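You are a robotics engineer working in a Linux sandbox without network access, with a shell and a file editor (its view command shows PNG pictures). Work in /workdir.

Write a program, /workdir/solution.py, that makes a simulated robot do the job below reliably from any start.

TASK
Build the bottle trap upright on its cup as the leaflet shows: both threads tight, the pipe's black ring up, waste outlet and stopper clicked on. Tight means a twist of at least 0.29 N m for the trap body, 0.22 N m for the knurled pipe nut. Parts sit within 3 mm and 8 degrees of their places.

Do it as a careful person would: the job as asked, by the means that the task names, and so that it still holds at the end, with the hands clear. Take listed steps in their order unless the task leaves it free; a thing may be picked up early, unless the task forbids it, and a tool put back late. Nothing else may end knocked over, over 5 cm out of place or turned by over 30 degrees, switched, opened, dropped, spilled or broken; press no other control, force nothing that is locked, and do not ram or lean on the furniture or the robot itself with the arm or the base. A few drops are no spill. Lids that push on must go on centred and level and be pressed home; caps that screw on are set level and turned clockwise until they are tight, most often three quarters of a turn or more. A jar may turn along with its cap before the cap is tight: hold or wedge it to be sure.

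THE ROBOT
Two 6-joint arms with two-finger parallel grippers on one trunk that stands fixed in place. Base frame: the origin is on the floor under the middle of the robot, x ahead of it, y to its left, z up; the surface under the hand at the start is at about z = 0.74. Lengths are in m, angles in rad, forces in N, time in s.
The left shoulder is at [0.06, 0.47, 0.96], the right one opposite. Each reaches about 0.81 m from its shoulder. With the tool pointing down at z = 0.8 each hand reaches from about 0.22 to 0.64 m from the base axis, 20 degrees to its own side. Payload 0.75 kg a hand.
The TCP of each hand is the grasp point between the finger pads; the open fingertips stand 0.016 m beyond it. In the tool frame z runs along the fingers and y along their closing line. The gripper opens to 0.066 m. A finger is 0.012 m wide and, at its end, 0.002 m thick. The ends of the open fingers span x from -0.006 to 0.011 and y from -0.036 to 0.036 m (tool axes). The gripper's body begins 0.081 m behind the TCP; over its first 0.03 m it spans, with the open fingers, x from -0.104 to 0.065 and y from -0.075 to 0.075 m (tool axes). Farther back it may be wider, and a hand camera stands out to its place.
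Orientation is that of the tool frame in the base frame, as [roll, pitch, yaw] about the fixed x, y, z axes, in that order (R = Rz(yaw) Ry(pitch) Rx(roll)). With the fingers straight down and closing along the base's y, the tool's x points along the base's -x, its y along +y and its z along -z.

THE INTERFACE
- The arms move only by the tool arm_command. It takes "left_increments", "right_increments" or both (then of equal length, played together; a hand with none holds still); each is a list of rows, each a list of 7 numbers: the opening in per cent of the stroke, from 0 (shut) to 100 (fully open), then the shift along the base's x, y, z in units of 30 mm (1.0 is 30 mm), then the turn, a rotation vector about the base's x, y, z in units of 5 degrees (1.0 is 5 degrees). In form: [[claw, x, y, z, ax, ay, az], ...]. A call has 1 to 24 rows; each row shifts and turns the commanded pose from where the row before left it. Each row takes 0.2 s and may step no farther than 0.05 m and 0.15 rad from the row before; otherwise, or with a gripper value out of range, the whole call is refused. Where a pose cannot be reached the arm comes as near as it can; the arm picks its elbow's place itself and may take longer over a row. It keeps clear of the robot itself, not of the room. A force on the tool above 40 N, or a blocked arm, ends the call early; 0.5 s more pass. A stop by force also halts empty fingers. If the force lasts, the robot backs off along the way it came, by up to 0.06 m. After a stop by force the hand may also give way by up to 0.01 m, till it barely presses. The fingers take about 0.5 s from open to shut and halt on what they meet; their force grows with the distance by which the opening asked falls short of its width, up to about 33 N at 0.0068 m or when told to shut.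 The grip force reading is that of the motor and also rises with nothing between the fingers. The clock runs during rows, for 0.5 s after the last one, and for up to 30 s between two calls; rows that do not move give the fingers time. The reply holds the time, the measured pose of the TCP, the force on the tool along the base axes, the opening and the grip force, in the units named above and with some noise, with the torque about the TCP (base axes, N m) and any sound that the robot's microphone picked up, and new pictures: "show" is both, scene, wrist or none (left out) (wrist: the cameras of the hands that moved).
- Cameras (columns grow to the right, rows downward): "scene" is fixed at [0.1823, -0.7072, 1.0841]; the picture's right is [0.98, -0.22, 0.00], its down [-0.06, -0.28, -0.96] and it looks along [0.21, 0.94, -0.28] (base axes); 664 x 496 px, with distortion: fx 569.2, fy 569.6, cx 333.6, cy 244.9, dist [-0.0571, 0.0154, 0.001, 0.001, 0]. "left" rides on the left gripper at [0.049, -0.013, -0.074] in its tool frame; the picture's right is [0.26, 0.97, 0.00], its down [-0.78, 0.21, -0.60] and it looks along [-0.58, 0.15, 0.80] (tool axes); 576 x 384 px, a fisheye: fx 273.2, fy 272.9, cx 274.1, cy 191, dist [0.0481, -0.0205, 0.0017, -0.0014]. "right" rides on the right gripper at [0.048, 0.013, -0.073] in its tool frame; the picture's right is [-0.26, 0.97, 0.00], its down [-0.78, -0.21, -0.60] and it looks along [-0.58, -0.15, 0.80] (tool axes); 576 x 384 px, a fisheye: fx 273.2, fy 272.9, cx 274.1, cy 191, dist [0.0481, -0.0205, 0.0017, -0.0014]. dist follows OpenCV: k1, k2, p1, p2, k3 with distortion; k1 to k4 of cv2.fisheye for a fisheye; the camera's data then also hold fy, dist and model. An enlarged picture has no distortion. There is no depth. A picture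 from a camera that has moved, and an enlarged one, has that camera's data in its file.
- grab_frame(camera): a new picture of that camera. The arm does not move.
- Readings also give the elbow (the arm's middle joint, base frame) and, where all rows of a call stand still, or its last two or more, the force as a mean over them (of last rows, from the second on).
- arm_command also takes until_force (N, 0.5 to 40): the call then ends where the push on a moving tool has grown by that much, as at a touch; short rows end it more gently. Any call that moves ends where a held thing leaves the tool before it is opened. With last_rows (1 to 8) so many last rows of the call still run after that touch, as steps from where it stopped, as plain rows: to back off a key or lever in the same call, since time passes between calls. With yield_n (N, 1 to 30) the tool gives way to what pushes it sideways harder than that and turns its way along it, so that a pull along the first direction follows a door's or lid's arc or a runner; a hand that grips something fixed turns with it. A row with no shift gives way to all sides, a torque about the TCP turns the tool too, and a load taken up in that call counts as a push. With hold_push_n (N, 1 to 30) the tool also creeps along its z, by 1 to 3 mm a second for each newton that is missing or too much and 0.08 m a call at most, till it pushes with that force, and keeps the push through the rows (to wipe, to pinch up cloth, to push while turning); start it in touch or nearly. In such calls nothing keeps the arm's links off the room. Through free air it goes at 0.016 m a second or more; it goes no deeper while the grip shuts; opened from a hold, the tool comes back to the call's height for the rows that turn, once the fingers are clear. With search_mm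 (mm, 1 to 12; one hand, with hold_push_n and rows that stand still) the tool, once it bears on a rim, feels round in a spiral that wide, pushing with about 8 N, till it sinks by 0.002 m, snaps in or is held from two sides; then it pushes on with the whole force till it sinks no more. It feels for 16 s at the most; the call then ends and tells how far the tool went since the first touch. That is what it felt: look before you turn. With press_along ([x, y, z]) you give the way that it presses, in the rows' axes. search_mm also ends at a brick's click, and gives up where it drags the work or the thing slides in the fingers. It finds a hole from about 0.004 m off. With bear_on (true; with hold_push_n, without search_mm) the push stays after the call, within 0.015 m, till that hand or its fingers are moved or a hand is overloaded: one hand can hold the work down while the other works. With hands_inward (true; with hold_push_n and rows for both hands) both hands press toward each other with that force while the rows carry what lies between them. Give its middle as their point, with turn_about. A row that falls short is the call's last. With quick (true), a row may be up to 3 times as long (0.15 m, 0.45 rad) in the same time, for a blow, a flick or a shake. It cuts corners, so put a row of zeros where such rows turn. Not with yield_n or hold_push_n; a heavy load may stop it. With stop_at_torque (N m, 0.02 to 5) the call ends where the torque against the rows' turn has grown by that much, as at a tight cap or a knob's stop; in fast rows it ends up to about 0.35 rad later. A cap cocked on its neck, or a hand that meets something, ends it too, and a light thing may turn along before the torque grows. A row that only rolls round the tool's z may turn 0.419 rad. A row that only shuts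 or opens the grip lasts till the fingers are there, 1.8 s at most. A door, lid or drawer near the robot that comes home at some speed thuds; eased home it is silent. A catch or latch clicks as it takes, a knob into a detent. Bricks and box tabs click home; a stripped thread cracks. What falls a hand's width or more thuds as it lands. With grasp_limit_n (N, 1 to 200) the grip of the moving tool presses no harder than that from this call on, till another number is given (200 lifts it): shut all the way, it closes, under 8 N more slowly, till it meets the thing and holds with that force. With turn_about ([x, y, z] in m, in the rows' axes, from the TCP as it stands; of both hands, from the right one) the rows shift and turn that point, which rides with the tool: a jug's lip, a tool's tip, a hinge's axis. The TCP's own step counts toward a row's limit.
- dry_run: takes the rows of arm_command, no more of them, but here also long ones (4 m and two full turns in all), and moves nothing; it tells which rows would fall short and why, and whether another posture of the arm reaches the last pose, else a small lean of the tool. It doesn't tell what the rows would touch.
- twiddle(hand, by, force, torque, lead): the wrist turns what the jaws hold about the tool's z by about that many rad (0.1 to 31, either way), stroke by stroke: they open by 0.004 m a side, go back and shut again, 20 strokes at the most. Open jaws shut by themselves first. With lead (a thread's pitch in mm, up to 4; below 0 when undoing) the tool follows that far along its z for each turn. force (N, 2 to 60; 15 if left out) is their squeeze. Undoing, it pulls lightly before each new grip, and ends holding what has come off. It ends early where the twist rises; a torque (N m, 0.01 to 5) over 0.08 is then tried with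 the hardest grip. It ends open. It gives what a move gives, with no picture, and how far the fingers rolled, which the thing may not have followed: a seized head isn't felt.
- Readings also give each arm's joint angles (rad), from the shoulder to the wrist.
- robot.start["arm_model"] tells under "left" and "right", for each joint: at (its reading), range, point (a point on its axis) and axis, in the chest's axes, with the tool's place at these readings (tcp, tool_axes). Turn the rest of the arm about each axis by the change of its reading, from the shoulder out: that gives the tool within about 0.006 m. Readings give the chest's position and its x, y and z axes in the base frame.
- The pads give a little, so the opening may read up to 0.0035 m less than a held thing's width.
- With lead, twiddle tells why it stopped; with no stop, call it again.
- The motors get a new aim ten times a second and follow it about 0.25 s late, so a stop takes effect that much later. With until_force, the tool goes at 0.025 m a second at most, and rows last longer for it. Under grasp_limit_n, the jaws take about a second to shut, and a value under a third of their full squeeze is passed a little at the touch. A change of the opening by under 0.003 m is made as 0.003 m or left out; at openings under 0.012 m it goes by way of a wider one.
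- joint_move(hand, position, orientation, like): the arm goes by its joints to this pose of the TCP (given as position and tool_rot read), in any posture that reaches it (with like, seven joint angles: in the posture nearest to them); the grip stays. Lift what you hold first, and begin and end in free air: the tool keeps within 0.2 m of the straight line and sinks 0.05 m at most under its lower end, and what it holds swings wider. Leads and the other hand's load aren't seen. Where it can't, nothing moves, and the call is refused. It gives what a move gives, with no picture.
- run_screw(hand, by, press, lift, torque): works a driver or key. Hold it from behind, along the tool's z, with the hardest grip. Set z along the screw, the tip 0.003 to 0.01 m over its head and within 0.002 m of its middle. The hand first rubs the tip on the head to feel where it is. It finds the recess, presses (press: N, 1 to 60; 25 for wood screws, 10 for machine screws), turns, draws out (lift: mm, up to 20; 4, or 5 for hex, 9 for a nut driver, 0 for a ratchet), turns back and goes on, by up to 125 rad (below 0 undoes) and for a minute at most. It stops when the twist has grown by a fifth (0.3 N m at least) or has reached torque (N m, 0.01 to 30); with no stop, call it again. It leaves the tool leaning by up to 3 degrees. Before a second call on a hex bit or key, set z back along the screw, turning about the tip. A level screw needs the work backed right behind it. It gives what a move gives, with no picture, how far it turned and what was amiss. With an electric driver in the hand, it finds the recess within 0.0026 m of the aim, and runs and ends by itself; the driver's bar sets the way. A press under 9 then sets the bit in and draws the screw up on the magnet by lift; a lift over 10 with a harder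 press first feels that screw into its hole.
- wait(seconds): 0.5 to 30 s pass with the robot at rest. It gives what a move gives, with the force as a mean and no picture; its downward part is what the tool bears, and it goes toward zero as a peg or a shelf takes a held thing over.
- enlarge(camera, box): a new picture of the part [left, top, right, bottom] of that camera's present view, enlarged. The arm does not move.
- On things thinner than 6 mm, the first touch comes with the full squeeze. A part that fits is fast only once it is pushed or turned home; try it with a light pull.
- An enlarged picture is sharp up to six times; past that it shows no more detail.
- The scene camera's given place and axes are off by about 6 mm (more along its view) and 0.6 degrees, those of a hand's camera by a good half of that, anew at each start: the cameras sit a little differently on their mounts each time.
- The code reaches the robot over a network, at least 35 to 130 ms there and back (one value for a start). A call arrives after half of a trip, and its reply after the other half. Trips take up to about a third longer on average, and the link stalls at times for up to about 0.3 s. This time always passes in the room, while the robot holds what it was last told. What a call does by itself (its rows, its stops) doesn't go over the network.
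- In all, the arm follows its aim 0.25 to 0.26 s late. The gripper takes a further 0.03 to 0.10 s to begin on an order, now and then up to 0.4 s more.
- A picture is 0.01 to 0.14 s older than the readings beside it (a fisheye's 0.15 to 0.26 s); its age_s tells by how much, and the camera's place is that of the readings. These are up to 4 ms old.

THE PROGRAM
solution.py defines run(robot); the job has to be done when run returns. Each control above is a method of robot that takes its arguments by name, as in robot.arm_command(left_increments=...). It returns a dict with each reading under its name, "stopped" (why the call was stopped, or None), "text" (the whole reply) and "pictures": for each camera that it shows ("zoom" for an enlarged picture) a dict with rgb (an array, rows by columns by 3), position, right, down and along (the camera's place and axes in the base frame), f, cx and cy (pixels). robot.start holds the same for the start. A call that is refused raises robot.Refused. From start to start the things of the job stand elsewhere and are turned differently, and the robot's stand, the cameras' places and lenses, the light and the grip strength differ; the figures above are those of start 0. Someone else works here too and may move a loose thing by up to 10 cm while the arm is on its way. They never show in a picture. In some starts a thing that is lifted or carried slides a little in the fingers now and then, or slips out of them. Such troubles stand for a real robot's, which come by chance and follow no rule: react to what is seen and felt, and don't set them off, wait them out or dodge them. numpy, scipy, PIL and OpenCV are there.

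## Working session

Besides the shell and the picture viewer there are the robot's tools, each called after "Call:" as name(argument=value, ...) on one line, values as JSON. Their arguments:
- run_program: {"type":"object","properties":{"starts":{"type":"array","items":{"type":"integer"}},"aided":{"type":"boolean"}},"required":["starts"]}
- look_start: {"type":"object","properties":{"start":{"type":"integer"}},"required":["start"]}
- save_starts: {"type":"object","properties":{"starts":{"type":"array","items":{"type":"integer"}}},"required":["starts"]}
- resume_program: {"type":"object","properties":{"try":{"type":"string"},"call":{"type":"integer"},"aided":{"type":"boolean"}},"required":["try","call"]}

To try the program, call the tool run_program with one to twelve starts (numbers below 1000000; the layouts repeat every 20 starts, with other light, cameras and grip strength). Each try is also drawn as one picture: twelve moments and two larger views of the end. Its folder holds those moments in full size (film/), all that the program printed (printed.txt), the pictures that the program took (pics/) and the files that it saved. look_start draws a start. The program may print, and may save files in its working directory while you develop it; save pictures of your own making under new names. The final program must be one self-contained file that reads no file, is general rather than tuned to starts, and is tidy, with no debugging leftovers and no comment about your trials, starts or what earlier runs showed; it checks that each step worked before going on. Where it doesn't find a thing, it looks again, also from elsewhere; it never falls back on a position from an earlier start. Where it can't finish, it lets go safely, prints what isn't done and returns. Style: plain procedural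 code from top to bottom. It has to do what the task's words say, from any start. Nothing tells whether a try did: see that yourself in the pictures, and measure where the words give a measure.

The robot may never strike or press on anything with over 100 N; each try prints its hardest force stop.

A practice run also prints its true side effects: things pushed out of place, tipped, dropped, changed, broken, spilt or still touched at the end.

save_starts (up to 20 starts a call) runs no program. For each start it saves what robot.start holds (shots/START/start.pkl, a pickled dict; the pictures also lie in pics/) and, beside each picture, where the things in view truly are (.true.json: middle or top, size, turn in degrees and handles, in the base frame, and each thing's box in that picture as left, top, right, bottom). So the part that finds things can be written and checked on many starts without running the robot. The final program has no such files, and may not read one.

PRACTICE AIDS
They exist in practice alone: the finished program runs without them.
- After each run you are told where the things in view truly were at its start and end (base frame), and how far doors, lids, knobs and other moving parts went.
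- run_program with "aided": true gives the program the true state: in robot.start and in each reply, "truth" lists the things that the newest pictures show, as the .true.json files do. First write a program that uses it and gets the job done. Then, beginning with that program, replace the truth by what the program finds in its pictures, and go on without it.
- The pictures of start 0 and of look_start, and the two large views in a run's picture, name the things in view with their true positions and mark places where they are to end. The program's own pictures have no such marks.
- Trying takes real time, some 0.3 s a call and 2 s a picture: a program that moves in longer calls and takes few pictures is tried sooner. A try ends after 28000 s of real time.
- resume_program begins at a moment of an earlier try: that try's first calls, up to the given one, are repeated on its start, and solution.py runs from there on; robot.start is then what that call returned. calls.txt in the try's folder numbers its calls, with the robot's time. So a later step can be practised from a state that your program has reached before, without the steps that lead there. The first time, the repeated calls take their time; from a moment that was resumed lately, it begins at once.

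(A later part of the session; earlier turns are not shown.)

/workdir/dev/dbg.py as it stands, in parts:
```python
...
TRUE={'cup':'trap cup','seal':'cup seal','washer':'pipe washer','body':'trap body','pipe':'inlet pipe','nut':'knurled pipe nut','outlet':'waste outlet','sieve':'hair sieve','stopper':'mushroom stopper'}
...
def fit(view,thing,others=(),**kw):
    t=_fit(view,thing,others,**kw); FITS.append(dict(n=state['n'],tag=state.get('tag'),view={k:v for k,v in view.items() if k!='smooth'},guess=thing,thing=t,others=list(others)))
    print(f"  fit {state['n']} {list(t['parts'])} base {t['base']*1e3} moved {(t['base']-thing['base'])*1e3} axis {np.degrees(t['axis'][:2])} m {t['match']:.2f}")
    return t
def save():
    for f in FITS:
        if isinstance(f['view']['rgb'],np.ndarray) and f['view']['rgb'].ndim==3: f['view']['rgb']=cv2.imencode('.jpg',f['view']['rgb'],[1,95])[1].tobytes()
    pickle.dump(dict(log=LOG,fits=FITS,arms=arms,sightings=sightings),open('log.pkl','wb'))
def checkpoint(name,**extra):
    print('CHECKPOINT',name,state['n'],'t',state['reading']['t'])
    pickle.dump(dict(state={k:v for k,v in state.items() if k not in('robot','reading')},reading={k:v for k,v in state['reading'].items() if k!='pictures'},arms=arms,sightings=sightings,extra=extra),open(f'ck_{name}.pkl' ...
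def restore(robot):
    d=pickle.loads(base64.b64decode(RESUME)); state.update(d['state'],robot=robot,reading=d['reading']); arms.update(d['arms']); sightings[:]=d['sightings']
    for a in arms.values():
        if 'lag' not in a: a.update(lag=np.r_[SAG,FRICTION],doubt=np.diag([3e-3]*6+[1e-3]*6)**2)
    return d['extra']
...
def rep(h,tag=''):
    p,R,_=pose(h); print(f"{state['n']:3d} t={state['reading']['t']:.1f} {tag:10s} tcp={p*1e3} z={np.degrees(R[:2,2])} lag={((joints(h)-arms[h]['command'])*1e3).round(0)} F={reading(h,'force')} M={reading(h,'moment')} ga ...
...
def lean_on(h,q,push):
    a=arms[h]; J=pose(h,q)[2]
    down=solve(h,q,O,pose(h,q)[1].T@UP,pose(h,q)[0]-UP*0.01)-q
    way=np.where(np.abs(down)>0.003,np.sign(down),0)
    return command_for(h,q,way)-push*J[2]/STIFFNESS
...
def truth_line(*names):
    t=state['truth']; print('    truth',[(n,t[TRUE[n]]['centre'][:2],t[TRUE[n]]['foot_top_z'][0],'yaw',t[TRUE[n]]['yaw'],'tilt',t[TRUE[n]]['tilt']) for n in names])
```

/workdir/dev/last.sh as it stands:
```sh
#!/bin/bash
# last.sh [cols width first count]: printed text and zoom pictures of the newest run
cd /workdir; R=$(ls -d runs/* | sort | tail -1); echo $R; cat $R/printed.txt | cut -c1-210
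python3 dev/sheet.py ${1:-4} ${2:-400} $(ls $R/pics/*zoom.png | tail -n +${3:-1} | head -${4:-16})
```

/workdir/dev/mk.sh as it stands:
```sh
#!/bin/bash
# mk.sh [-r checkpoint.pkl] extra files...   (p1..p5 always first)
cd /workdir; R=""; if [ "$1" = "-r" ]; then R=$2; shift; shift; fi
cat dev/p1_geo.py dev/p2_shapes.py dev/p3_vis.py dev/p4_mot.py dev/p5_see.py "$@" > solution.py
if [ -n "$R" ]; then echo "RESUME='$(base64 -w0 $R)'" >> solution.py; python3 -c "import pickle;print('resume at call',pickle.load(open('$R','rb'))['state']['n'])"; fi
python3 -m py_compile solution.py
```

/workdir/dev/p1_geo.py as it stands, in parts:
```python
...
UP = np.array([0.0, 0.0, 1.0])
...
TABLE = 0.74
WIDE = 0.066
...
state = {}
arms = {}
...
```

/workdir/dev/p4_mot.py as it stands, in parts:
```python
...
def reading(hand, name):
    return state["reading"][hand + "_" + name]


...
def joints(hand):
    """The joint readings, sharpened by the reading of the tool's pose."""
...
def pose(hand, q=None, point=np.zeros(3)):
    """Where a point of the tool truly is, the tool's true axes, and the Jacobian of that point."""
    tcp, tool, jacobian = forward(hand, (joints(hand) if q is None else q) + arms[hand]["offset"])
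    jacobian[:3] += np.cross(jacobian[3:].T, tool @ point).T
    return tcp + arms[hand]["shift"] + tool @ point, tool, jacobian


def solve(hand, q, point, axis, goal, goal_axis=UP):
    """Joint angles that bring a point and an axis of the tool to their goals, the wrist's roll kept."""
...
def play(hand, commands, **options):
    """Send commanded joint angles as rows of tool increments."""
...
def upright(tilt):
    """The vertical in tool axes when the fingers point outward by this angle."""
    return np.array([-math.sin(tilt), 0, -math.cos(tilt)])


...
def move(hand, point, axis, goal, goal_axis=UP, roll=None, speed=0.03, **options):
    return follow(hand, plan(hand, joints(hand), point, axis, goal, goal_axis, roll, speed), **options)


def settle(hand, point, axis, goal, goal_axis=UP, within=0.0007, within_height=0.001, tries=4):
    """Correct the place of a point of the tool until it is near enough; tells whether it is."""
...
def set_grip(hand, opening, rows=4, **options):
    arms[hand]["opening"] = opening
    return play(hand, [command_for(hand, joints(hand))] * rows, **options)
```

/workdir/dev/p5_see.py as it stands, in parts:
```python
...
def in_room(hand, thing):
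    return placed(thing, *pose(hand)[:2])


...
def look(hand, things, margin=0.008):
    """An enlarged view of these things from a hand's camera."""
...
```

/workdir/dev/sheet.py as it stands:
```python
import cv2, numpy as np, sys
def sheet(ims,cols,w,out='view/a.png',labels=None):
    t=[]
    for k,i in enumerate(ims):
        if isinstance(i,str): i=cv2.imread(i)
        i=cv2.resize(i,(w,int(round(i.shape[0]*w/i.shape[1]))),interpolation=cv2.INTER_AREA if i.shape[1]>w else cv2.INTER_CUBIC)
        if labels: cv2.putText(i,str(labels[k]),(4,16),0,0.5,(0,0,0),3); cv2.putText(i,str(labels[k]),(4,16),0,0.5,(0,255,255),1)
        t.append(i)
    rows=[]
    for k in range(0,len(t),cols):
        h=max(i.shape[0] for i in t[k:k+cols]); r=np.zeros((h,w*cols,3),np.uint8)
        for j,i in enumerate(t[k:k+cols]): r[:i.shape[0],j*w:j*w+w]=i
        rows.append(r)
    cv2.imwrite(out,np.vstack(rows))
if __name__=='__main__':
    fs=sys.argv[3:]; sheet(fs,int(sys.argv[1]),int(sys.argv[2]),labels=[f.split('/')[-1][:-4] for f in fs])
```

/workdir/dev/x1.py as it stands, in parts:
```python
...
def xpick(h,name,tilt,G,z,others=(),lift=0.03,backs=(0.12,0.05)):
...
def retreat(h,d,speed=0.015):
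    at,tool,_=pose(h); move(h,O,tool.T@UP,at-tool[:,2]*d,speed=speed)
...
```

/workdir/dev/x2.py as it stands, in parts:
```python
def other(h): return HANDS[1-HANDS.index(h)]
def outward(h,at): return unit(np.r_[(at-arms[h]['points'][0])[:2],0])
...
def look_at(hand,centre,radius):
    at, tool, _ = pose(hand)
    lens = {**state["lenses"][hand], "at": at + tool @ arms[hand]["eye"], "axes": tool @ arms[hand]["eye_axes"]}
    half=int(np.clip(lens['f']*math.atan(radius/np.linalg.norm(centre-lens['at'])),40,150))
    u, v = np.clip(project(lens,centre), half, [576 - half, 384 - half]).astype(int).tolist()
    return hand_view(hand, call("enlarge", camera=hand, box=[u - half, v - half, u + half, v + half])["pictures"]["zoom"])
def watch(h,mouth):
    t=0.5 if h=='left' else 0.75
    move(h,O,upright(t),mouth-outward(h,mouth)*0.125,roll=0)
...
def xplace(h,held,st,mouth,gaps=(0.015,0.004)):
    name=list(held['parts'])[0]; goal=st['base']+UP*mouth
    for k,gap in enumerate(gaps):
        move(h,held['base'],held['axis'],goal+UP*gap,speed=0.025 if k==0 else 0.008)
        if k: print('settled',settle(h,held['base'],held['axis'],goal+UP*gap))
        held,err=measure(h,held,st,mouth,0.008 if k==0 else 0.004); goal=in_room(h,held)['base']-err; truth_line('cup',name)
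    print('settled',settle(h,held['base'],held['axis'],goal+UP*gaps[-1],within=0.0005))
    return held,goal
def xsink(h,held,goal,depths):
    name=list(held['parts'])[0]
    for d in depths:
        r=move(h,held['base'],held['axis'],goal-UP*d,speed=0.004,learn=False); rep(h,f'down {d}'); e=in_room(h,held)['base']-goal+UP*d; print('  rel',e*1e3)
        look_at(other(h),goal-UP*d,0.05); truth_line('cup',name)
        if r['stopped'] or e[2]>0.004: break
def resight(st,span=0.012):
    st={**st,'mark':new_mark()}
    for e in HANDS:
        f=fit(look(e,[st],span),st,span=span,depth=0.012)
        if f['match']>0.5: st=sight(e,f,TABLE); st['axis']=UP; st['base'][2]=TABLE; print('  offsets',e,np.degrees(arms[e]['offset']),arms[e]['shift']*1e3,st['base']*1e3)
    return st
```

View /workdir/view/a.png

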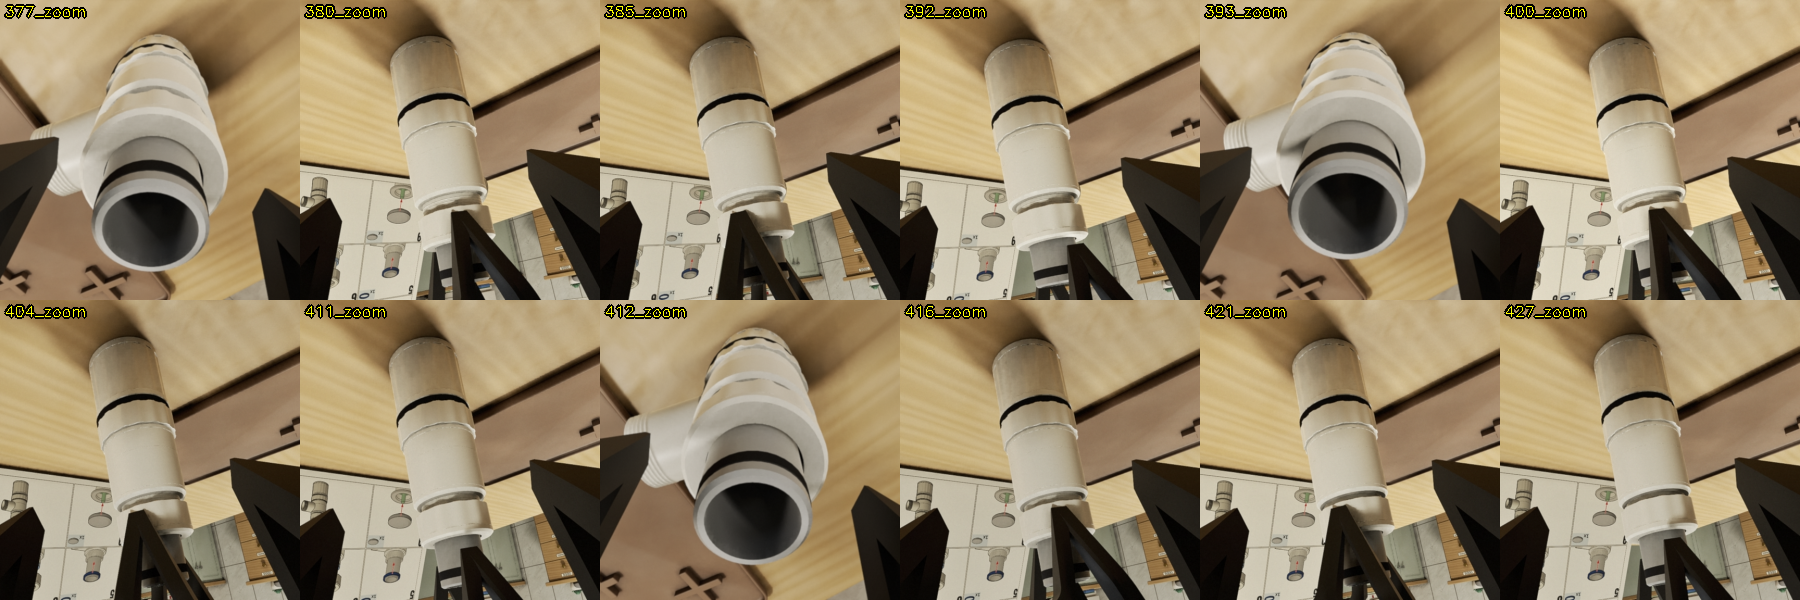

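```bash
cd /workdir
cat > dev/x3.py <<'EOF'
def xpress(h,st,top,P,opening,pushes,name):
    arms[h]['opening']=opening; at=pose(h)[0]
    move(h,P,upright(0),np.r_[at[:2],TABLE+top+0.04],roll=0); move(h,P,upright(0),st['base']+UP*(top+0.03),roll=0)
    b=fit(look_at(h,st['base']+UP*top,0.05),st,span=0.006,depth=0.006,lean=0.02); c=b['base']+b['axis']*top; print('top',c*1e3)
    move(h,P,upright(0),c+UP*0.004,speed=0.01); print('settled',settle(h,P,upright(0),c+UP*0.004))
    move(h,P,upright(0),c,speed=0.004,learn=False); q=solve(h,joints(h),P,upright(0),np.r_[c[:2],pose(h,None,P)[0][2]])
    for push in pushes:
        r=play(h,[lean_on(h,q,push)]*4); rep(h,f'push {push}'); print('   tip',(pose(h,None,P)[0]-c)*1e3,reading(h,'mean force')); look_at(other(h),c,0.06); truth_line('cup',name)
        if r['stopped'] or 'click' in r['text']: print(r['text']); print(r.keys()); break
    retreat(h,0.03); look_at(other(h),c,0.06); truth_line('cup',name)
EOF
cat > dev/e18.py <<'EOF'
def main(robot):
    ex=restore(robot); h='left'; g='right'; st=ex['st']; P=np.array([0.0034,0,0.016])
    y=math.radians(state['truth']['trap body']['yaw']); st['spout']=np.array([math.cos(y),math.sin(y),0])
    retreat(h,0.06); at=pose(h)[0]; move(h,O,upright(0),at-outward(h,at)*0.125,roll=0); watch(h,st['base']+UP*0.175); st=resight(st)
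    T=math.radians(45); G=np.array([0.0034,0,0.008])
    held=xpick(g,'outlet',T,G,0.038)
    s=in_room(g,held); move(g,held['base'],held['axis'],np.r_[s['base'][:2],0.93])
    checkpoint('outletheld',st=st,held=held)
    move(g,held['base'],held['axis'],st['base']+UP*0.29); look(h,[in_room(g,held)])
    held,goal=xplace(g,held,st,0.169); xsink(g,held,goal,(0.004,0.010))
    set_grip(g,WIDE); retreat(g,0.10); look(h,[st]); truth_line('cup','pipe','outlet')
    st['parts']['outlet']=state['truth'][TRUE['outlet']]['foot_top_z'][0]-TABLE
    watch(g,st['base']+UP*0.19); st=resight(st)
    checkpoint('outleton',st=st)
    xpress(h,st,st['parts']['outlet']+0.04,P,0.045,(4,8,12,16,20,24,28,32,36),'outlet')
    checkpoint('outletpressed',st=st)
EOF
dev/mk.sh -r runs/021_start0/ck_nutsnug.pkl dev/dbg.py dev/x1.py dev/x2.py dev/x3.py dev/e18.py
```

```text
resume at call 402
```

Call:
resume_program(try="021_start0", call=402, aided=true)

```text
start 0: the program ran to its end; ended at 728 s after 66 calls; force stops 0; side effects: none; picture: runs/022_start0/film.png
truly, at the start (base frame, m): trap cup middle [0.449, 0.11, 0.77], turned -66.0 degrees; cup seal middle [0.343, 0.283, 0.755], turned -103.0 degrees; inlet pipe middle [0.486, -0.089, 0.795], turned -78.0 degrees; pipe washer middle [0.409, 0.35, 0.756], turned -103.0 degrees; hair sieve middle [0.403, -0.108, 0.762], turned -78.0 degrees; trap body middle [0.51, 0.297, 0.783], turned -103.0 degrees; knurled pipe nut middle [0.32, -0.126, 0.755], turned -78.0 degrees; waste outlet middle [0.46, -0.182, 0.765], turned -78.0 degrees; mushroom stopper middle [0.368, -0.203, 0.755], turned -78.0 degrees; brown waste tray middle [0.407, -0.148, 0.745], turned -78.0 degrees; brown trap tray middle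 [0.434, 0.303, 0.746], turned -103.0 degrees; bottle trap leaflet middle [0.741, 0.095, 0.873], turned -85.0 degrees
truly, at the end (base frame, m): trap cup middle [0.455, 0.112, 0.77], turned -86.0 degrees; cup seal middle [0.454, 0.112, 0.788], turned -133.0 degrees; inlet pipe middle [0.455, 0.112, 0.859], turned 86.0 degrees; hair sieve middle [0.403, -0.108, 0.762], turned -78.0 degrees; trap body middle [0.443, 0.103, 0.828], turned -145.0 degrees; knurled pipe nut middle [0.455, 0.112, 0.866], turned 70.0 degrees; waste outlet middle [0.455, 0.112, 0.915], turned -56.0 degrees; mushroom stopper middle [0.368, -0.203, 0.755], turned -78.0 degrees; brown waste tray middle [0.407, -0.148, 0.745], turned -78.0 degrees; brown trap tray middle [0.434, 0.303, 0.746], turned -103.0 degrees; bottle trap leaflet middle [0.741, 0.095, 0.873], turned -85.0 degrees
  0.13] lag=[ -5.   3.  15.  -0. -24.   0.] F=[0.0, 0.6, 10.4] M=[0.11, -0.06, 0.02] gap=0.0447 grip=0.5
   tip [-1.45  0.15 -0.3 ] [-0.31, 0.34, 8.27]
    truth [('cup', [0.455, 0.111], 0.74, 'yaw', -86.0, 'tilt', 0), ('outlet', [0.455, 0.112], 0.896, 'yaw', -56.0, 'tilt', 0)]
455 t=719.1 push 16    tcp=[452.65 113.74 951.  ] z=[-0.4   0.13] lag=[ -5.  -5.  10.  -0. -24.   0.] F=[0.6, 0.0, 12.9] M=[0.07, 0.0, 0.05] gap=0.0447 grip=0.1
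   tip [-1.42  0.12 -0.45] [0.54, -0.53, 12.6]
    truth [('cup', [0.455, 0.111], 0.74, 'yaw', -86.0, 'tilt', 0), ('outlet', [0.455, 0.112], 0.896, 'yaw', -56.0, 'tilt', 0)]
457 t=720.5 push 20    tcp=[452.45 113.91 950.78] z=[-0.36  0.1 ] lag=[ -5. -15.   9.  -0. -27.   0.] F=[5.5, -4.3, 19.4] M=[0.13, 0.1, -0.04] gap=0.0447 grip=0.4
   tip [-1.6   0.27 -0.67] [4.3, -4.7, 18.64]
    truth [('cup', [0.455, 0.111], 0.74, 'yaw', -86.0, 'tilt', 0), ('outlet', [0.455, 0.112], 0.896, 'yaw', -56.0, 'tilt', 0)]
  TEXT 459 ['heard: snap']
459 t=722.0 push 24    tcp=[452.19 114.14 949.79] z=[-0.61  0.32] lag=[ -5. -19.  -0.   0. -21.   0.] F=[-2.3, 2.2, 17.3] M=[-0.01, -0.14, -0.03] gap=0.0447 grip=0.3
   tip [-1.94  0.56 -1.65] [-2.43, 1.67, 18.27]
    truth [('cup', [0.455, 0.111], 0.74, 'yaw', -86.0, 'tilt', 0), ('outlet', [0.454, 0.113], 0.895, 'yaw', -56.0, 'tilt', 1)]
461 t=723.4 push 28    tcp=[452.47 113.91 949.75] z=[-0.51  0.3 ] lag=[ -4. -27.  -6.  -1. -23.  -1.] F=[-2.5, 0.3, 24.0] M=[0.12, -0.2, -0.03] gap=0.0447 grip=0.0
   tip [-1.62  0.33 -1.69] [-0.24, -0.46, 24.03]
    truth [('cup', [0.455, 0.111], 0.74, 'yaw', -86.0, 'tilt', 0), ('outlet', [0.454, 0.112], 0.895, 'yaw', -56.0, 'tilt', 0)]
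463 t=724.9 push 32    tcp=[452.88 113.64 949.43] z=[-0.43  0.23] lag=[ -5. -34. -11.  -1. -25.  -1.] F=[1.6, -2.9, 28.0] M=[0.05, -0.17, 0.01] gap=0.0447 grip=0.5
   tip [-1.19  0.04 -2.02] [2.25, -2.57, 29.83]
    truth [('cup', [0.455, 0.111], 0.74, 'yaw', -86.0, 'tilt', 0), ('outlet', [0.455, 0.112], 0.895, 'yaw', -56.0, 'tilt', 0)]
465 t=726.3 push 36    tcp=[452.41 114.31 949.41] z=[-0.58  0.38] lag=[ -5. -42. -16.  -1. -22.  -1.] F=[-1.1, 1.0, 30.9] M=[0.05, -0.16, 0.02] gap=0.0447 grip=0.5
   tip [-1.71  0.75 -2.02] [0.72, -1.02, 33.14]
    truth [('cup', [0.455, 0.112], 0.74, 'yaw', -86.0, 'tilt', 0), ('outlet', [0.454, 0.113], 0.895, 'yaw', -56.0, 'tilt', 0)]
    truth [('cup', [0.455, 0.112], 0.74, 'yaw', -86.0, 'tilt', 0), ('outlet', [0.455, 0.112], 0.895, 'yaw', -56.0, 'tilt', 0)]
CHECKPOINT outletpressed 468 t 728.3
```

```bash
cd /workdir; dev/last.sh 6 320 4 24 | sed "s/'cup', 'seal', 'body', 'pipe', 'washer', 'nut'/STACK/" | head -90
```

```text
runs/022_start0
  fit 407 [STACK] base [450.39 114.05 740.85] moved [ 1.09 -2.05  0.85] axis [-0.4   0.15] m 0.66
  offsets left [ 0.95  0.15  0.26 -3.63  1.34  0.83] [-0.02 -0.34  0.71] [450.11 114.15 740.  ]
  fit 408 [STACK] base [450.88 113.48 739.77] moved [ 0.77 -0.67 -0.23] axis [0.16 0.21] m 0.62
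  offsets right [ 1.62  0.04 -0.1  -2.87 -0.49 -5.29] [0.01 0.32 0.02] [450.59 113.81 740.  ]
  fit 410 ['outlet'] base [ 459.13 -179.69  745.12] moved [-0.87  2.31  0.12] axis [0.23 0.17] m 0.88
  offsets [ 1.62  0.04 -0.09 -2.86 -0.53 -5.29] [ 0.01  0.32 -0.06] [ 459.19 -179.64  745.11]
  fit 412 ['outlet'] base [ 459.56 -179.81  744.73] moved [ 0.36 -0.17 -0.38] axis [0.27 0.25] m 0.89
  offsets [ 1.62  0.04 -0.08 -2.87 -0.57 -5.27] [ 0.01  0.32 -0.08] [ 459.61 -179.74  744.75]
settled True [ 0.08 -0.59 37.76]
415 t=672.3 gripped    tcp=[ 456.55 -181.97  790.43] z=[33.1  23.43] lag=[ 3. 19.  6.  6.  2. -6.] F=[0.2, 0.2, 1.1] M=[0.04, -0.14, 0.0] gap=0.0561 grip=33.0
  fit 416 ['outlet'] base [ 459.42 -179.49  745.03] moved [-0.2   0.25  0.28] axis [ 0.58 -0.37] m 0.86
    truth outlet [0.46, -0.182, 0.765] [0.745, 0.786] yaw -78.0 tilt 1
417 t=674.1 lifted     tcp=[ 456.28 -182.23  818.29] z=[33.16 23.47] lag=[  4.  36.  -1.  16. -11. -14.] F=[3.6, 2.4, -4.4] M=[0.06, -0.17, 0.0] gap=0.0561 grip=33.4
  fit 418 ['outlet'] base [ 459.18 -179.63  772.9 ] moved [0.01 0.01 0.  ] axis [ 0.56 -0.54] m 0.84
held [29.46  0.53 34.75] [ 0.61 -0.3  -0.61]
    truth outlet [0.46, -0.183, 0.793] [0.772, 0.813] yaw -78.0 tilt 1
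CHECKPOINT outletheld 419 t 676.8
  fit 423 ['outlet'] base [450.34 113.36 912.83] moved [ 0.05 -0.08 -0.05] axis [0.67 1.68] m 0.88
  fit 423 [STACK] base [450.32 115.16 740.86] moved [-0.27  1.35  0.86] axis [-0.36 -0.64] m 0.79
    right err [1.07 0.09 2.98] ray [ 0.54  0.63 -0.56]
  fit 424 ['outlet'] base [449.7  114.87 911.88] moved [-0.59  1.42 -0.99] axis [0.45 1.03] m 0.74
  fit 424 [STACK] base [451.84 113.95 739.57] moved [ 1.25  0.14 -0.43] axis [-0.47 -0.05] m 0.77
    left err [-0.75  1.07  3.31] ray [ 0.76 -0.61 -0.2 ]
    => err [ 0.81 -0.09  3.03]  dead reckoning [-0.3  -0.37  3.87]
    truth [('cup', [0.455, 0.111], 0.74, 'yaw', -86.0, 'tilt', 0), ('outlet', [0.456, 0.111], 0.911, 'yaw', -55.0, 'tilt', 2)]
settled True
  fit 428 ['outlet'] base [449.86 113.35 913.92] moved [-0.02 -0.02 -0.01] axis [-0.29  0.17] m 0.88
  fit 428 [STACK] base [450.58 115.35 740.85] moved [-0.01  1.54  0.85] axis [-0.37 -0.66] m 0.79
    right err [ 0.37 -0.07  4.08] ray [ 0.55  0.65 -0.53]
  fit 429 ['outlet'] base [449.03 114.74 913.37] moved [-0.85  1.37 -0.56] axis [-0.53 -0.2 ] m 0.76
  fit 429 [STACK] base [451.94 114.07 739.71] moved [ 1.35  0.26 -0.29] axis [-0.49 -0.08] m 0.76
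    left err [-1.46  0.89  4.67] ray [ 0.76 -0.62 -0.2 ]
    => err [ 0.07 -0.32  4.29]  dead reckoning [-0.71 -0.44  4.93]
    truth [('cup', [0.455, 0.111], 0.74, 'yaw', -86.0, 'tilt', 0), ('outlet', [0.455, 0.11], 0.913, 'yaw', -55.0, 'tilt', 0)]
settled True
430 t=690.2 down 0.004 tcp=[446.24 110.23 945.43] z=[21.94 34.09] lag=[  3.   9.   7. -10.   1.  11.] F=[0.7, 0.0, 1.0] M=[-0.16, 0.07, 0.01] gap=0.0561 grip=33.0
  rel [-1.28 -0.51 -5.65]
    truth [('cup', [0.455, 0.111], 0.74, 'yaw', -86.0, 'tilt', 0), ('outlet', [0.454, 0.111], 0.9, 'yaw', -55.0, 'tilt', 0)]
432 t=691.5 down 0.01  tcp=[446.07 110.1  942.21] z=[21.95 34.18] lag=[ 4. 26.  6. -6.  4.  6.] F=[2.9, 4.5, 0.1] M=[-0.08, 0.12, 0.01] gap=0.0561 grip=33.0
  rel [-1.41 -0.55 -2.87]
    truth [('cup', [0.455, 0.111], 0.74, 'yaw', -86.0, 'tilt', 0), ('outlet', [0.454, 0.111], 0.896, 'yaw', -55.0, 'tilt', 1)]
    truth [('cup', [0.455, 0.111], 0.74, 'yaw', -86.0, 'tilt', 0), ('pipe', [0.455, 0.112], 0.809, 'yaw', 86.0, 'tilt', 0), ('outlet', [0.456, 0.112], 0.896, 'yaw', -56.0, 'tilt', 0)]
  fit 438 [STACK, 'outlet'] base [449.92 114.53 739.95] moved [-0.67  0.72 -0.05] axis [-0.07  0.22] m 0.66
  offsets left [ 0.92  0.16  0.25 -3.63  1.34  0.79] [-0.01 -0.32  0.78] [449.94 114.59 740.  ]
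  fit 439 [STACK, 'outlet'] base [450.75 114.11 740.03] moved [ 0.81 -0.48  0.03] axis [0.11 0.19] m 0.69
  offsets right [ 1.63  0.04 -0.07 -2.83 -0.6  -5.31] [ 0.01  0.31 -0.14] [450.53 114.37 740.  ]
CHECKPOINT outleton 439 t 698.1
  fit 442 [STACK, 'outlet'] base [449.7  115.28 739.49] moved [-0.83  0.9  -0.51] axis [0.5  0.19] m 0.67
top [451.42 115.93 935.48]
settled True
449 t=714.7 push 4     tcp=[453.38 113.22 951.62] z=[-0.15 -0.09] lag=[ -5.  18.  26.  -0. -29.   0.] F=[0.7, -0.9, 1.3] M=[-0.03, -0.08, 0.01] gap=0.0447 grip=0.0
   tip [-0.62 -0.47  0.15] [1.13, -0.79, 0.98]
    truth [('cup', [0.455, 0.111], 0.74, 'yaw', -86.0, 'tilt', 0), ('outlet', [0.456, 0.112], 0.896, 'yaw', -56.0, 'tilt', 0)]
451 t=716.2 push 8     tcp=[452.62 113.84 951.3 ] z=[-0.39  0.13] lag=[ -5.  10.  20.  -0. -23.   0.] F=[-3.3, 3.4, 2.2] M=[-0.04, -0.05, 0.01] gap=0.0447 grip=0.2
   tip [-1.44  0.21 -0.15] [-3.95, 3.23, 2.67]
    truth [('cup', [0.455, 0.111], 0.74, 'yaw', -86.0, 'tilt', 0), ('outlet', [0.455, 0.112], 0.896, 'yaw', -56.0, 'tilt', 0)]
453 t=717.6 push 12    tcp=[452.61 113.78 951.15] z=[-0.4   0.13] lag=[ -5.   3.  15.  -0. -24.   0.] F=[0.0, 0.6, 10.4] M=[0.11, -0.06, 0.02] gap=0.0447 grip=0.5
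   tip [-1.45  0.15 -0.3 ] [-0.31, 0.34, 8.27]
    truth [('cup', [0.455, 0.111], 0.74, 'yaw', -86.0, 'tilt', 0), ('outlet', [0.455, 0.112], 0.896, 'yaw', -56.0, 'tilt', 0)]
455 t=719.1 push 16    tcp=[452.65 113.74 951.  ] z=[-0.4   0.13] lag=[ -5.  -5.  10.  -0. -24.   0.] F=[0.6, 0.0, 12.9] M=[0.07, 0.0, 0.05] gap=0.0447 grip=0.1
   tip [-1.42  0.12 -0.45] [0.54, -0.53, 12.6]
    truth [('cup', [0.455, 0.111], 0.74, 'yaw', -86.0, 'tilt', 0), ('outlet', [0.455, 0.112], 0.896, 'yaw', -56.0, 'tilt', 0)]
457 t=720.5 push 20    tcp=[452.45 113.91 950.78] z=[-0.36  0.1 ] lag=[ -5. -15.   9.  -0. -27.   0.] F=[5.5, -4.3, 19.4] M=[0.13, 0.1, -0.04] gap=0.0447 grip=0.4
   tip [-1.6   0.27 -0.67] [4.3, -4.7, 18.64]
    truth [('cup', [0.455, 0.111], 0.74, 'yaw', -86.0, 'tilt', 0), ('outlet', [0.455, 0.112], 0.896, 'yaw', -56.0, 'tilt', 0)]
  TEXT 459 ['heard: snap']
459 t=722.0 push 24    tcp=[452.19 114.14 949.79] z=[-0.61  0.32] lag=[ -5. -19.  -0.   0. -21.   0.] F=[-2.3, 2.2, 17.3] M=[-0.01, -0.14, -0.03] gap=0.0447 grip=0.3
   tip [-1.94  0.56 -1.65] [-2.43, 1.67, 18.27]
    truth [('cup', [0.455, 0.111], 0.74, 'yaw', -86.0, 'tilt', 0), ('outlet', [0.454, 0.113], 0.895, 'yaw', -56.0, 'tilt', 1)]
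461 t=723.4 push 28    tcp=[452.47 113.91 949.75] z=[-0.51  0.3 ] lag=[ -4. -27.  -6.  -1. -23.  -1.] F=[-2.5, 0.3, 24.0] M=[0.12, -0.2, -0.03] gap=0.0447 grip=0.0
   tip [-1.62  0.33 -1.69] [-0.24, -0.46, 24.03]
    truth [('cup', [0.455, 0.111], 0.74, 'yaw', -86.0, 'tilt', 0), ('outlet', [0.454, 0.112], 0.895, 'yaw', -56.0, 'tilt', 0)]
463 t=724.9 push 32    tcp=[452.88 113.64 949.43] z=[-0.43  0.23] lag=[ -5. -34. -11.  -1. -25.  -1.] F=[1.6, -2.9, 28.0] M=[0.05, -0.17, 0.01] gap=0.0447 grip=0.5
   tip [-1.19  0.04 -2.02] [2.25, -2.57, 29.83]
    truth [('cup', [0.455, 0.111], 0.74, 'yaw', -86.0, 'tilt', 0), ('outlet', [0.455, 0.112], 0.895, 'yaw', -56.0, 'tilt', 0)]
465 t=726.3 push 36    tcp=[452.41 114.31 949.41] z=[-0.58  0.38] lag=[ -5. -42. -16.  -1. -22.  -1.] F=[-1.1, 1.0, 30.9] M=[0.05, -0.16, 0.02] gap=0.0447 grip=0.5
   tip [-1.71  0.75 -2.02] [0.72, -1.02, 33.14]
    truth [('cup', [0.455, 0.112], 0.74, 'yaw', -86.0, 'tilt', 0), ('outlet', [0.454, 0.113], 0.895, 'yaw', -56.0, 'tilt', 0)]
    truth [('cup', [0.455, 0.112], 0.74, 'yaw', -86.0, 'tilt', 0), ('outlet', [0.455, 0.112], 0.895, 'yaw', -56.0, 'tilt', 0)]
CHECKPOINT outletpressed 468 t 728.3
```

View /workdir/view/a.png

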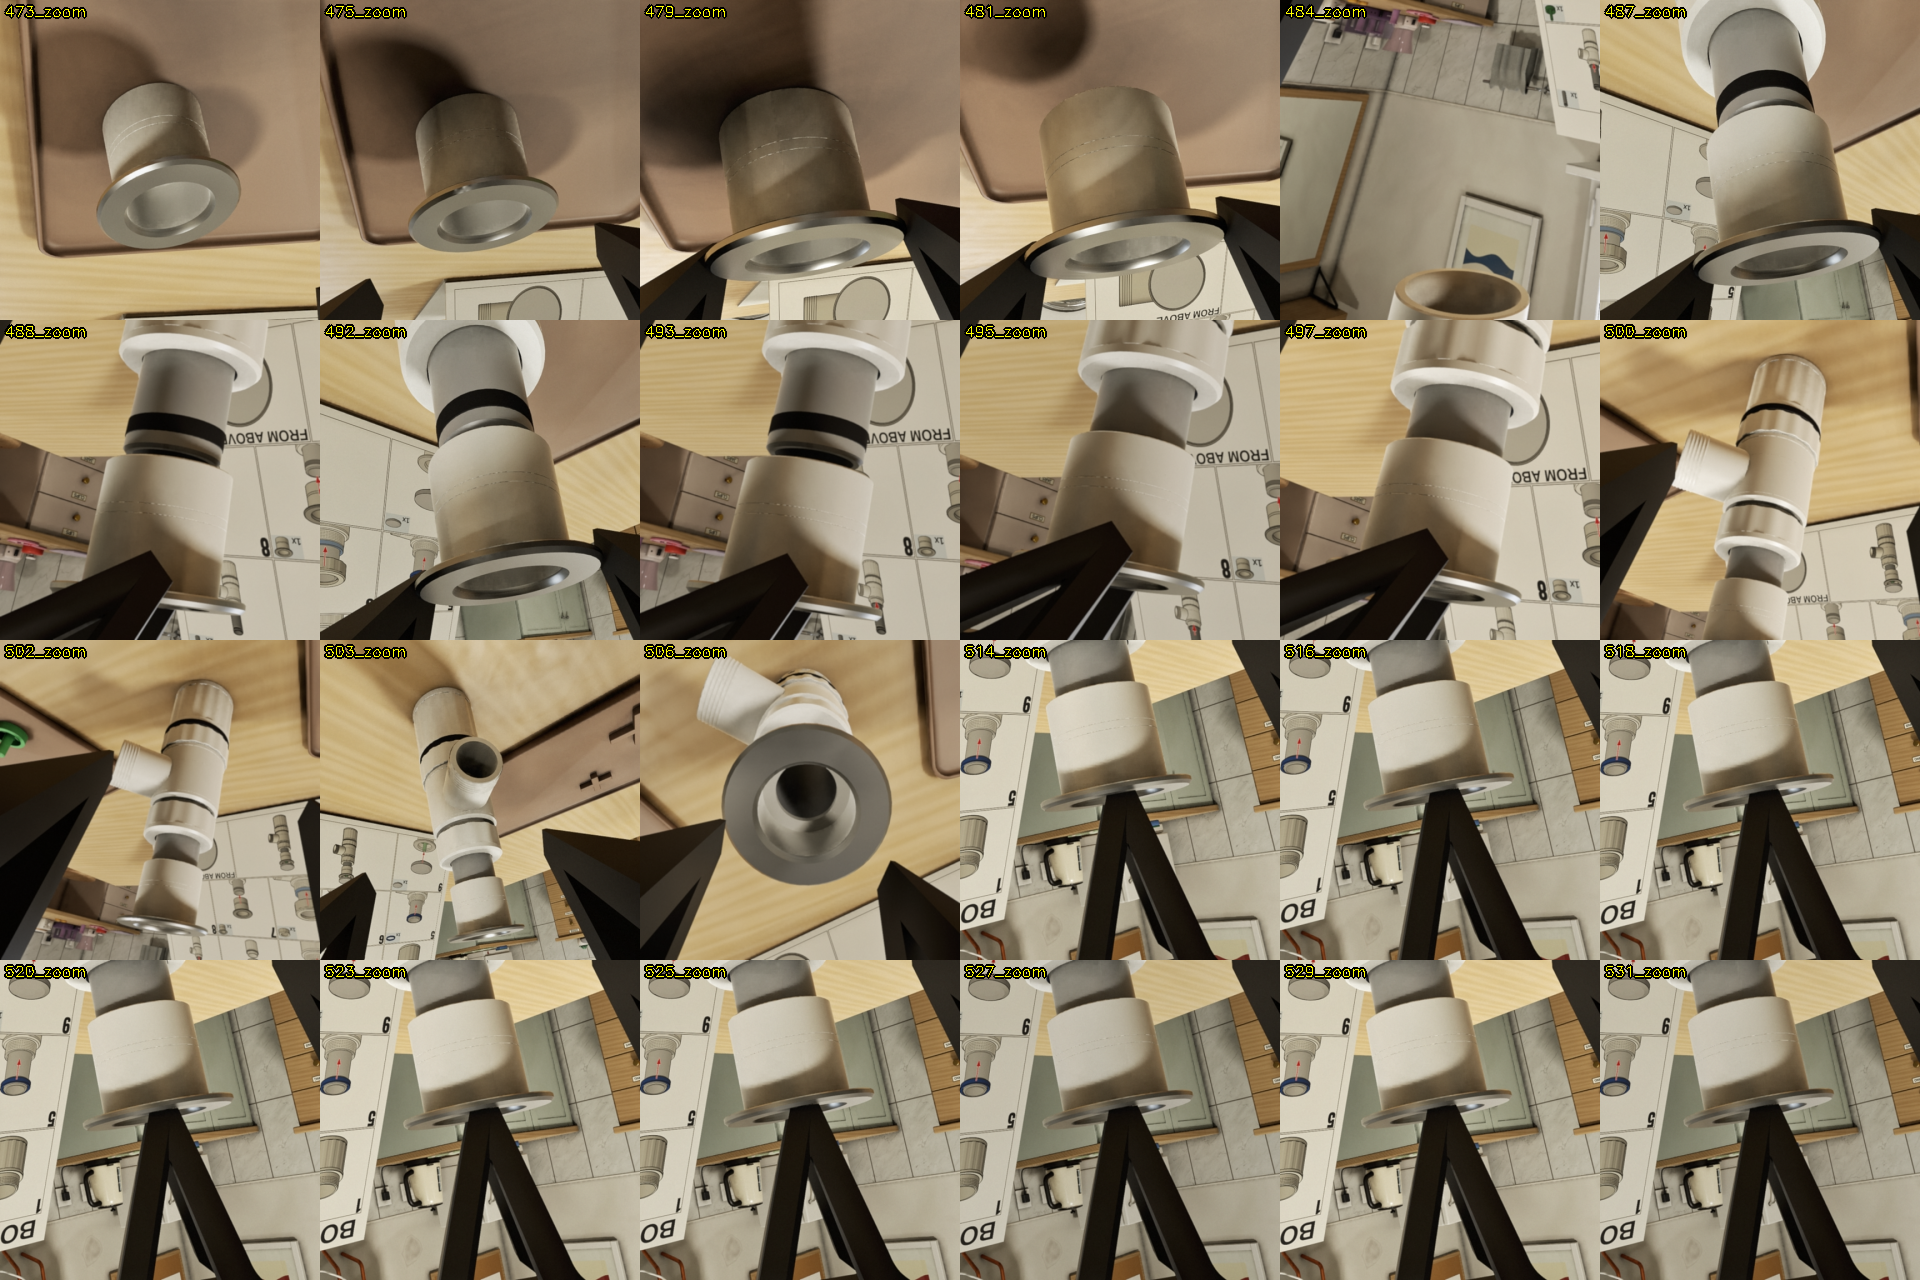

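```bash
cd /workdir
cat >> dev/dbg.py <<'EOF'
MOVES=[]; _follow=follow
def follow(hand,path,learn=True,**o):
    b=joints(hand); lag=arms[hand]['lag'].copy(); c0=arms[hand]['command'].copy(); r=_follow(hand,path,learn,**o)
    MOVES.append(dict(n=state['n'],hand=hand,begin=b,path=np.array(path),now=joints(hand),lag=lag,cmd0=c0,cmd=arms[hand]['command'].copy(),learn=learn,held=arms[hand].get('held') is not None,err=pose(hand)[0]-pose(hand,path[-1])[0]))
    return r
EOF
sed -i 's/pickle.dump(dict(log=LOG,fits=FITS,/pickle.dump(dict(log=LOG,moves=MOVES,fits=FITS,/' dev/dbg.py
cat > dev/e19.py <<'EOF'
def main(robot):
    ex=restore(robot); h='left'; g='right'; st=ex['st']; P=np.array([0.0034,0,0.016]); st['parts']['outlet']=0.155
    arms[h]['opening']=WIDE; at=pose(h)[0]; move(h,O,upright(0),at-outward(h,at)*0.125,roll=0); watch(h,st['base']+UP*0.205); st=resight(st)
    T=math.radians(45); G=np.array([0.0034,0,0.011])
    held=xpick(g,'sieve',T,G,0.029)
    s=in_room(g,held); move(g,held['base'],held['axis'],np.r_[s['base'][:2],0.96])
    checkpoint('sieveheld',st=st,held=held)
    held,goal=xplace(g,held,st,0.195,(0.022,0.004)); xsink(g,held,goal,(0.006,0.018))
    set_grip(g,0.018); retreat(g,0.10); arms[g]['opening']=WIDE; look_at(h,goal,0.05); truth_line('cup','outlet','sieve')
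    st['parts']['sieve']=0.1722
    checkpoint('sievein',st=st)
    G=np.array([0.0034,0,0.010])
    held=xpick(g,'stopper',T,G,0.011)
    s=in_room(g,held); move(g,held['base'],held['axis'],np.r_[s['base'][:2],0.97])
    checkpoint('stopperheld',st=st,held=held)
    move(g,held['base'],held['axis'],st['base']+UP*0.24)
    for dz,t in ((0.15,1.0),(0.12,1.2)):
        move(h,O,upright(t),st['base']+UP*(dz+0.03)-outward(h,st['base'])*0.09,roll=0); s=in_room(g,held); v=look_at(h,s['base']+UP*0.005,0.035); fit(v,s)
    watch(h,st['base']+UP*0.205)
    held,goal=xplace(g,held,st,0.206,(0.02,0.008)); xsink(g,held,goal,(0.0,0.005))
    set_grip(g,WIDE); retreat(g,0.10); look_at(h,goal,0.05); truth_line('cup','outlet','sieve','stopper')
    checkpoint('stopperon',st=st)
EOF
dev/mk.sh -r runs/022_start0/ck_outletpressed.pkl dev/dbg.py dev/x1.py dev/x2.py dev/x3.py dev/e19.py
```

```text
resume at call 468
```

Call:
resume_program(try="022_start0", call=468, aided=true)

```text
start 0: the program ran to its end; ended at 828 s after 75 calls; force stops 0; side effects: none; picture: runs/023_start0/film.png
truly, at the start (base frame, m): trap cup middle [0.449, 0.11, 0.77], turned -66.0 degrees; cup seal middle [0.343, 0.283, 0.755], turned -103.0 degrees; inlet pipe middle [0.486, -0.089, 0.795], turned -78.0 degrees; pipe washer middle [0.409, 0.35, 0.756], turned -103.0 degrees; hair sieve middle [0.403, -0.108, 0.762], turned -78.0 degrees; trap body middle [0.51, 0.297, 0.783], turned -103.0 degrees; knurled pipe nut middle [0.32, -0.126, 0.755], turned -78.0 degrees; waste outlet middle [0.46, -0.182, 0.765], turned -78.0 degrees; mushroom stopper middle [0.368, -0.203, 0.755], turned -78.0 degrees; brown waste tray middle [0.407, -0.148, 0.745], turned -78.0 degrees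; brown trap tray middle [0.434, 0.303, 0.746], turned -103.0 degrees; bottle trap leaflet middle [0.741, 0.095, 0.873], turned -85.0 degrees
truly, at the end (base frame, m): trap cup middle [0.455, 0.112, 0.77], turned -86.0 degrees; cup seal middle [0.454, 0.112, 0.788], turned -133.0 degrees; inlet pipe middle [0.455, 0.112, 0.859], turned 86.0 degrees; hair sieve middle [0.455, 0.112, 0.929], turned -66.0 degrees; trap body middle [0.443, 0.103, 0.828], turned -145.0 degrees; knurled pipe nut middle [0.455, 0.112, 0.866], turned 70.0 degrees; waste outlet middle [0.455, 0.112, 0.915], turned -56.0 degrees; mushroom stopper middle [0.454, 0.112, 0.949], turned -62.0 degrees; brown trap tray middle [0.434, 0.303, 0.746], turned -103.0 degrees; brown waste tray middle [0.407, -0.148, 0.745], turned -78.0 degrees; bottle trap leaflet middle [0.741, 0.095, 0.873], turned -85.0 degrees
 -0.29] axis [0.08 0.52] m 0.65
  fit 524 ['cup', 'seal', 'body', 'pipe', 'washer', 'nut', 'outlet', 'sieve'] base [449.3  114.8  740.18] moved [-0.86 -0.12  0.18] axis [-0.03  0.15] m 0.80
    right err [-0.1  -1.26 18.38] ray [ 0.62  0.69 -0.36]
  fit 525 ['stopper'] base [445.64 111.99 964.08] moved [-3.14 -1.85 -0.78] axis [ 0.65 -1.24] m 0.47
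  fit 525 ['cup', 'seal', 'body', 'pipe', 'washer', 'nut', 'outlet', 'sieve'] base [450.62 116.18 739.5 ] moved [ 0.47  1.26 -0.5 ] axis [-0.04 -0.23] m 0.84
    left err [-4.84 -3.38 18.58] ray [ 0.76 -0.64 -0.09]
    => err [-3.04 -4.35 19.14]  dead reckoning [-1.38 -1.09 18.85]
    truth [('cup', [0.455, 0.112], 0.74, 'yaw', -86.0, 'tilt', 0), ('stopper', [0.454, 0.11], 0.961, 'yaw', -62.0, 'tilt', 0)]
settled False
  fit 531 ['stopper'] base [453.52 118.14 952.91] moved [ 0.27  0.15 -0.31] axis [0.11 0.36] m 0.61
  fit 531 ['cup', 'seal', 'body', 'pipe', 'washer', 'nut', 'outlet', 'sieve'] base [449.47 114.89 740.26] moved [-0.68 -0.03  0.26] axis [-0.04  0.15] m 0.81
    right err [4.19 2.73 6.65] ray [ 0.62  0.69 -0.36]
  fit 532 ['stopper'] base [457.27 116.2  952.62] moved [ 4.02 -1.79 -0.59] axis [-0.4  -1.09] m 0.53
  fit 532 ['cup', 'seal', 'body', 'pipe', 'washer', 'nut', 'outlet', 'sieve'] base [450.27 116.6  739.6 ] moved [ 0.12  1.68 -0.4 ] axis [ 0.05 -0.23] m 0.85
    left err [6.81 0.44 7.02] ray [ 0.79 -0.6  -0.14]
    => err [4.07 2.38 7.15]  dead reckoning [3.1  3.07 7.21]
    truth [('cup', [0.455, 0.112], 0.74, 'yaw', -86.0, 'tilt', 0), ('stopper', [0.458, 0.114], 0.949, 'yaw', -62.0, 'tilt', 1)]
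settled False
537 t=821.8 down 0.0   tcp=[446.54 111.96 967.75] z=[22.75 34.5 ] lag=[ 2.  9.  8. -1. -2.  2.] F=[1.2, 2.0, 2.1] M=[-0.12, 0.08, 0.04] gap=0.0525 grip=32.7
  rel [0.58 0.95 1.92]
    truth [('cup', [0.455, 0.112], 0.74, 'yaw', -86.0, 'tilt', 0), ('stopper', [0.454, 0.112], 0.943, 'yaw', -62.0, 'tilt', 2)]
539 t=823.5 down 0.005 tcp=[446.59 111.94 962.71] z=[22.82 34.6 ] lag=[ 3.  7. 13. -1. -8.  3.] F=[3.2, 3.8, 3.9] M=[-0.19, 0.06, -0.01] gap=0.0525 grip=33.3
  rel [0.68 0.97 1.9 ]
    truth [('cup', [0.455, 0.112], 0.74, 'yaw', -86.0, 'tilt', 0), ('stopper', [0.454, 0.113], 0.938, 'yaw', -62.0, 'tilt', 2)]
    truth [('cup', [0.455, 0.112], 0.74, 'yaw', -86.0, 'tilt', 0), ('outlet', [0.455, 0.112], 0.895, 'yaw', -56.0, 'tilt', 0), ('sieve', [0.455, 0.112], 0.912, 'yaw', -66.0, 'tilt', 0), ('stopper', [0.454, 0.112], 0.939, 'yaw', -62.0, 'tilt', 0)]
CHECKPOINT stopperon 543 t 828.1
```

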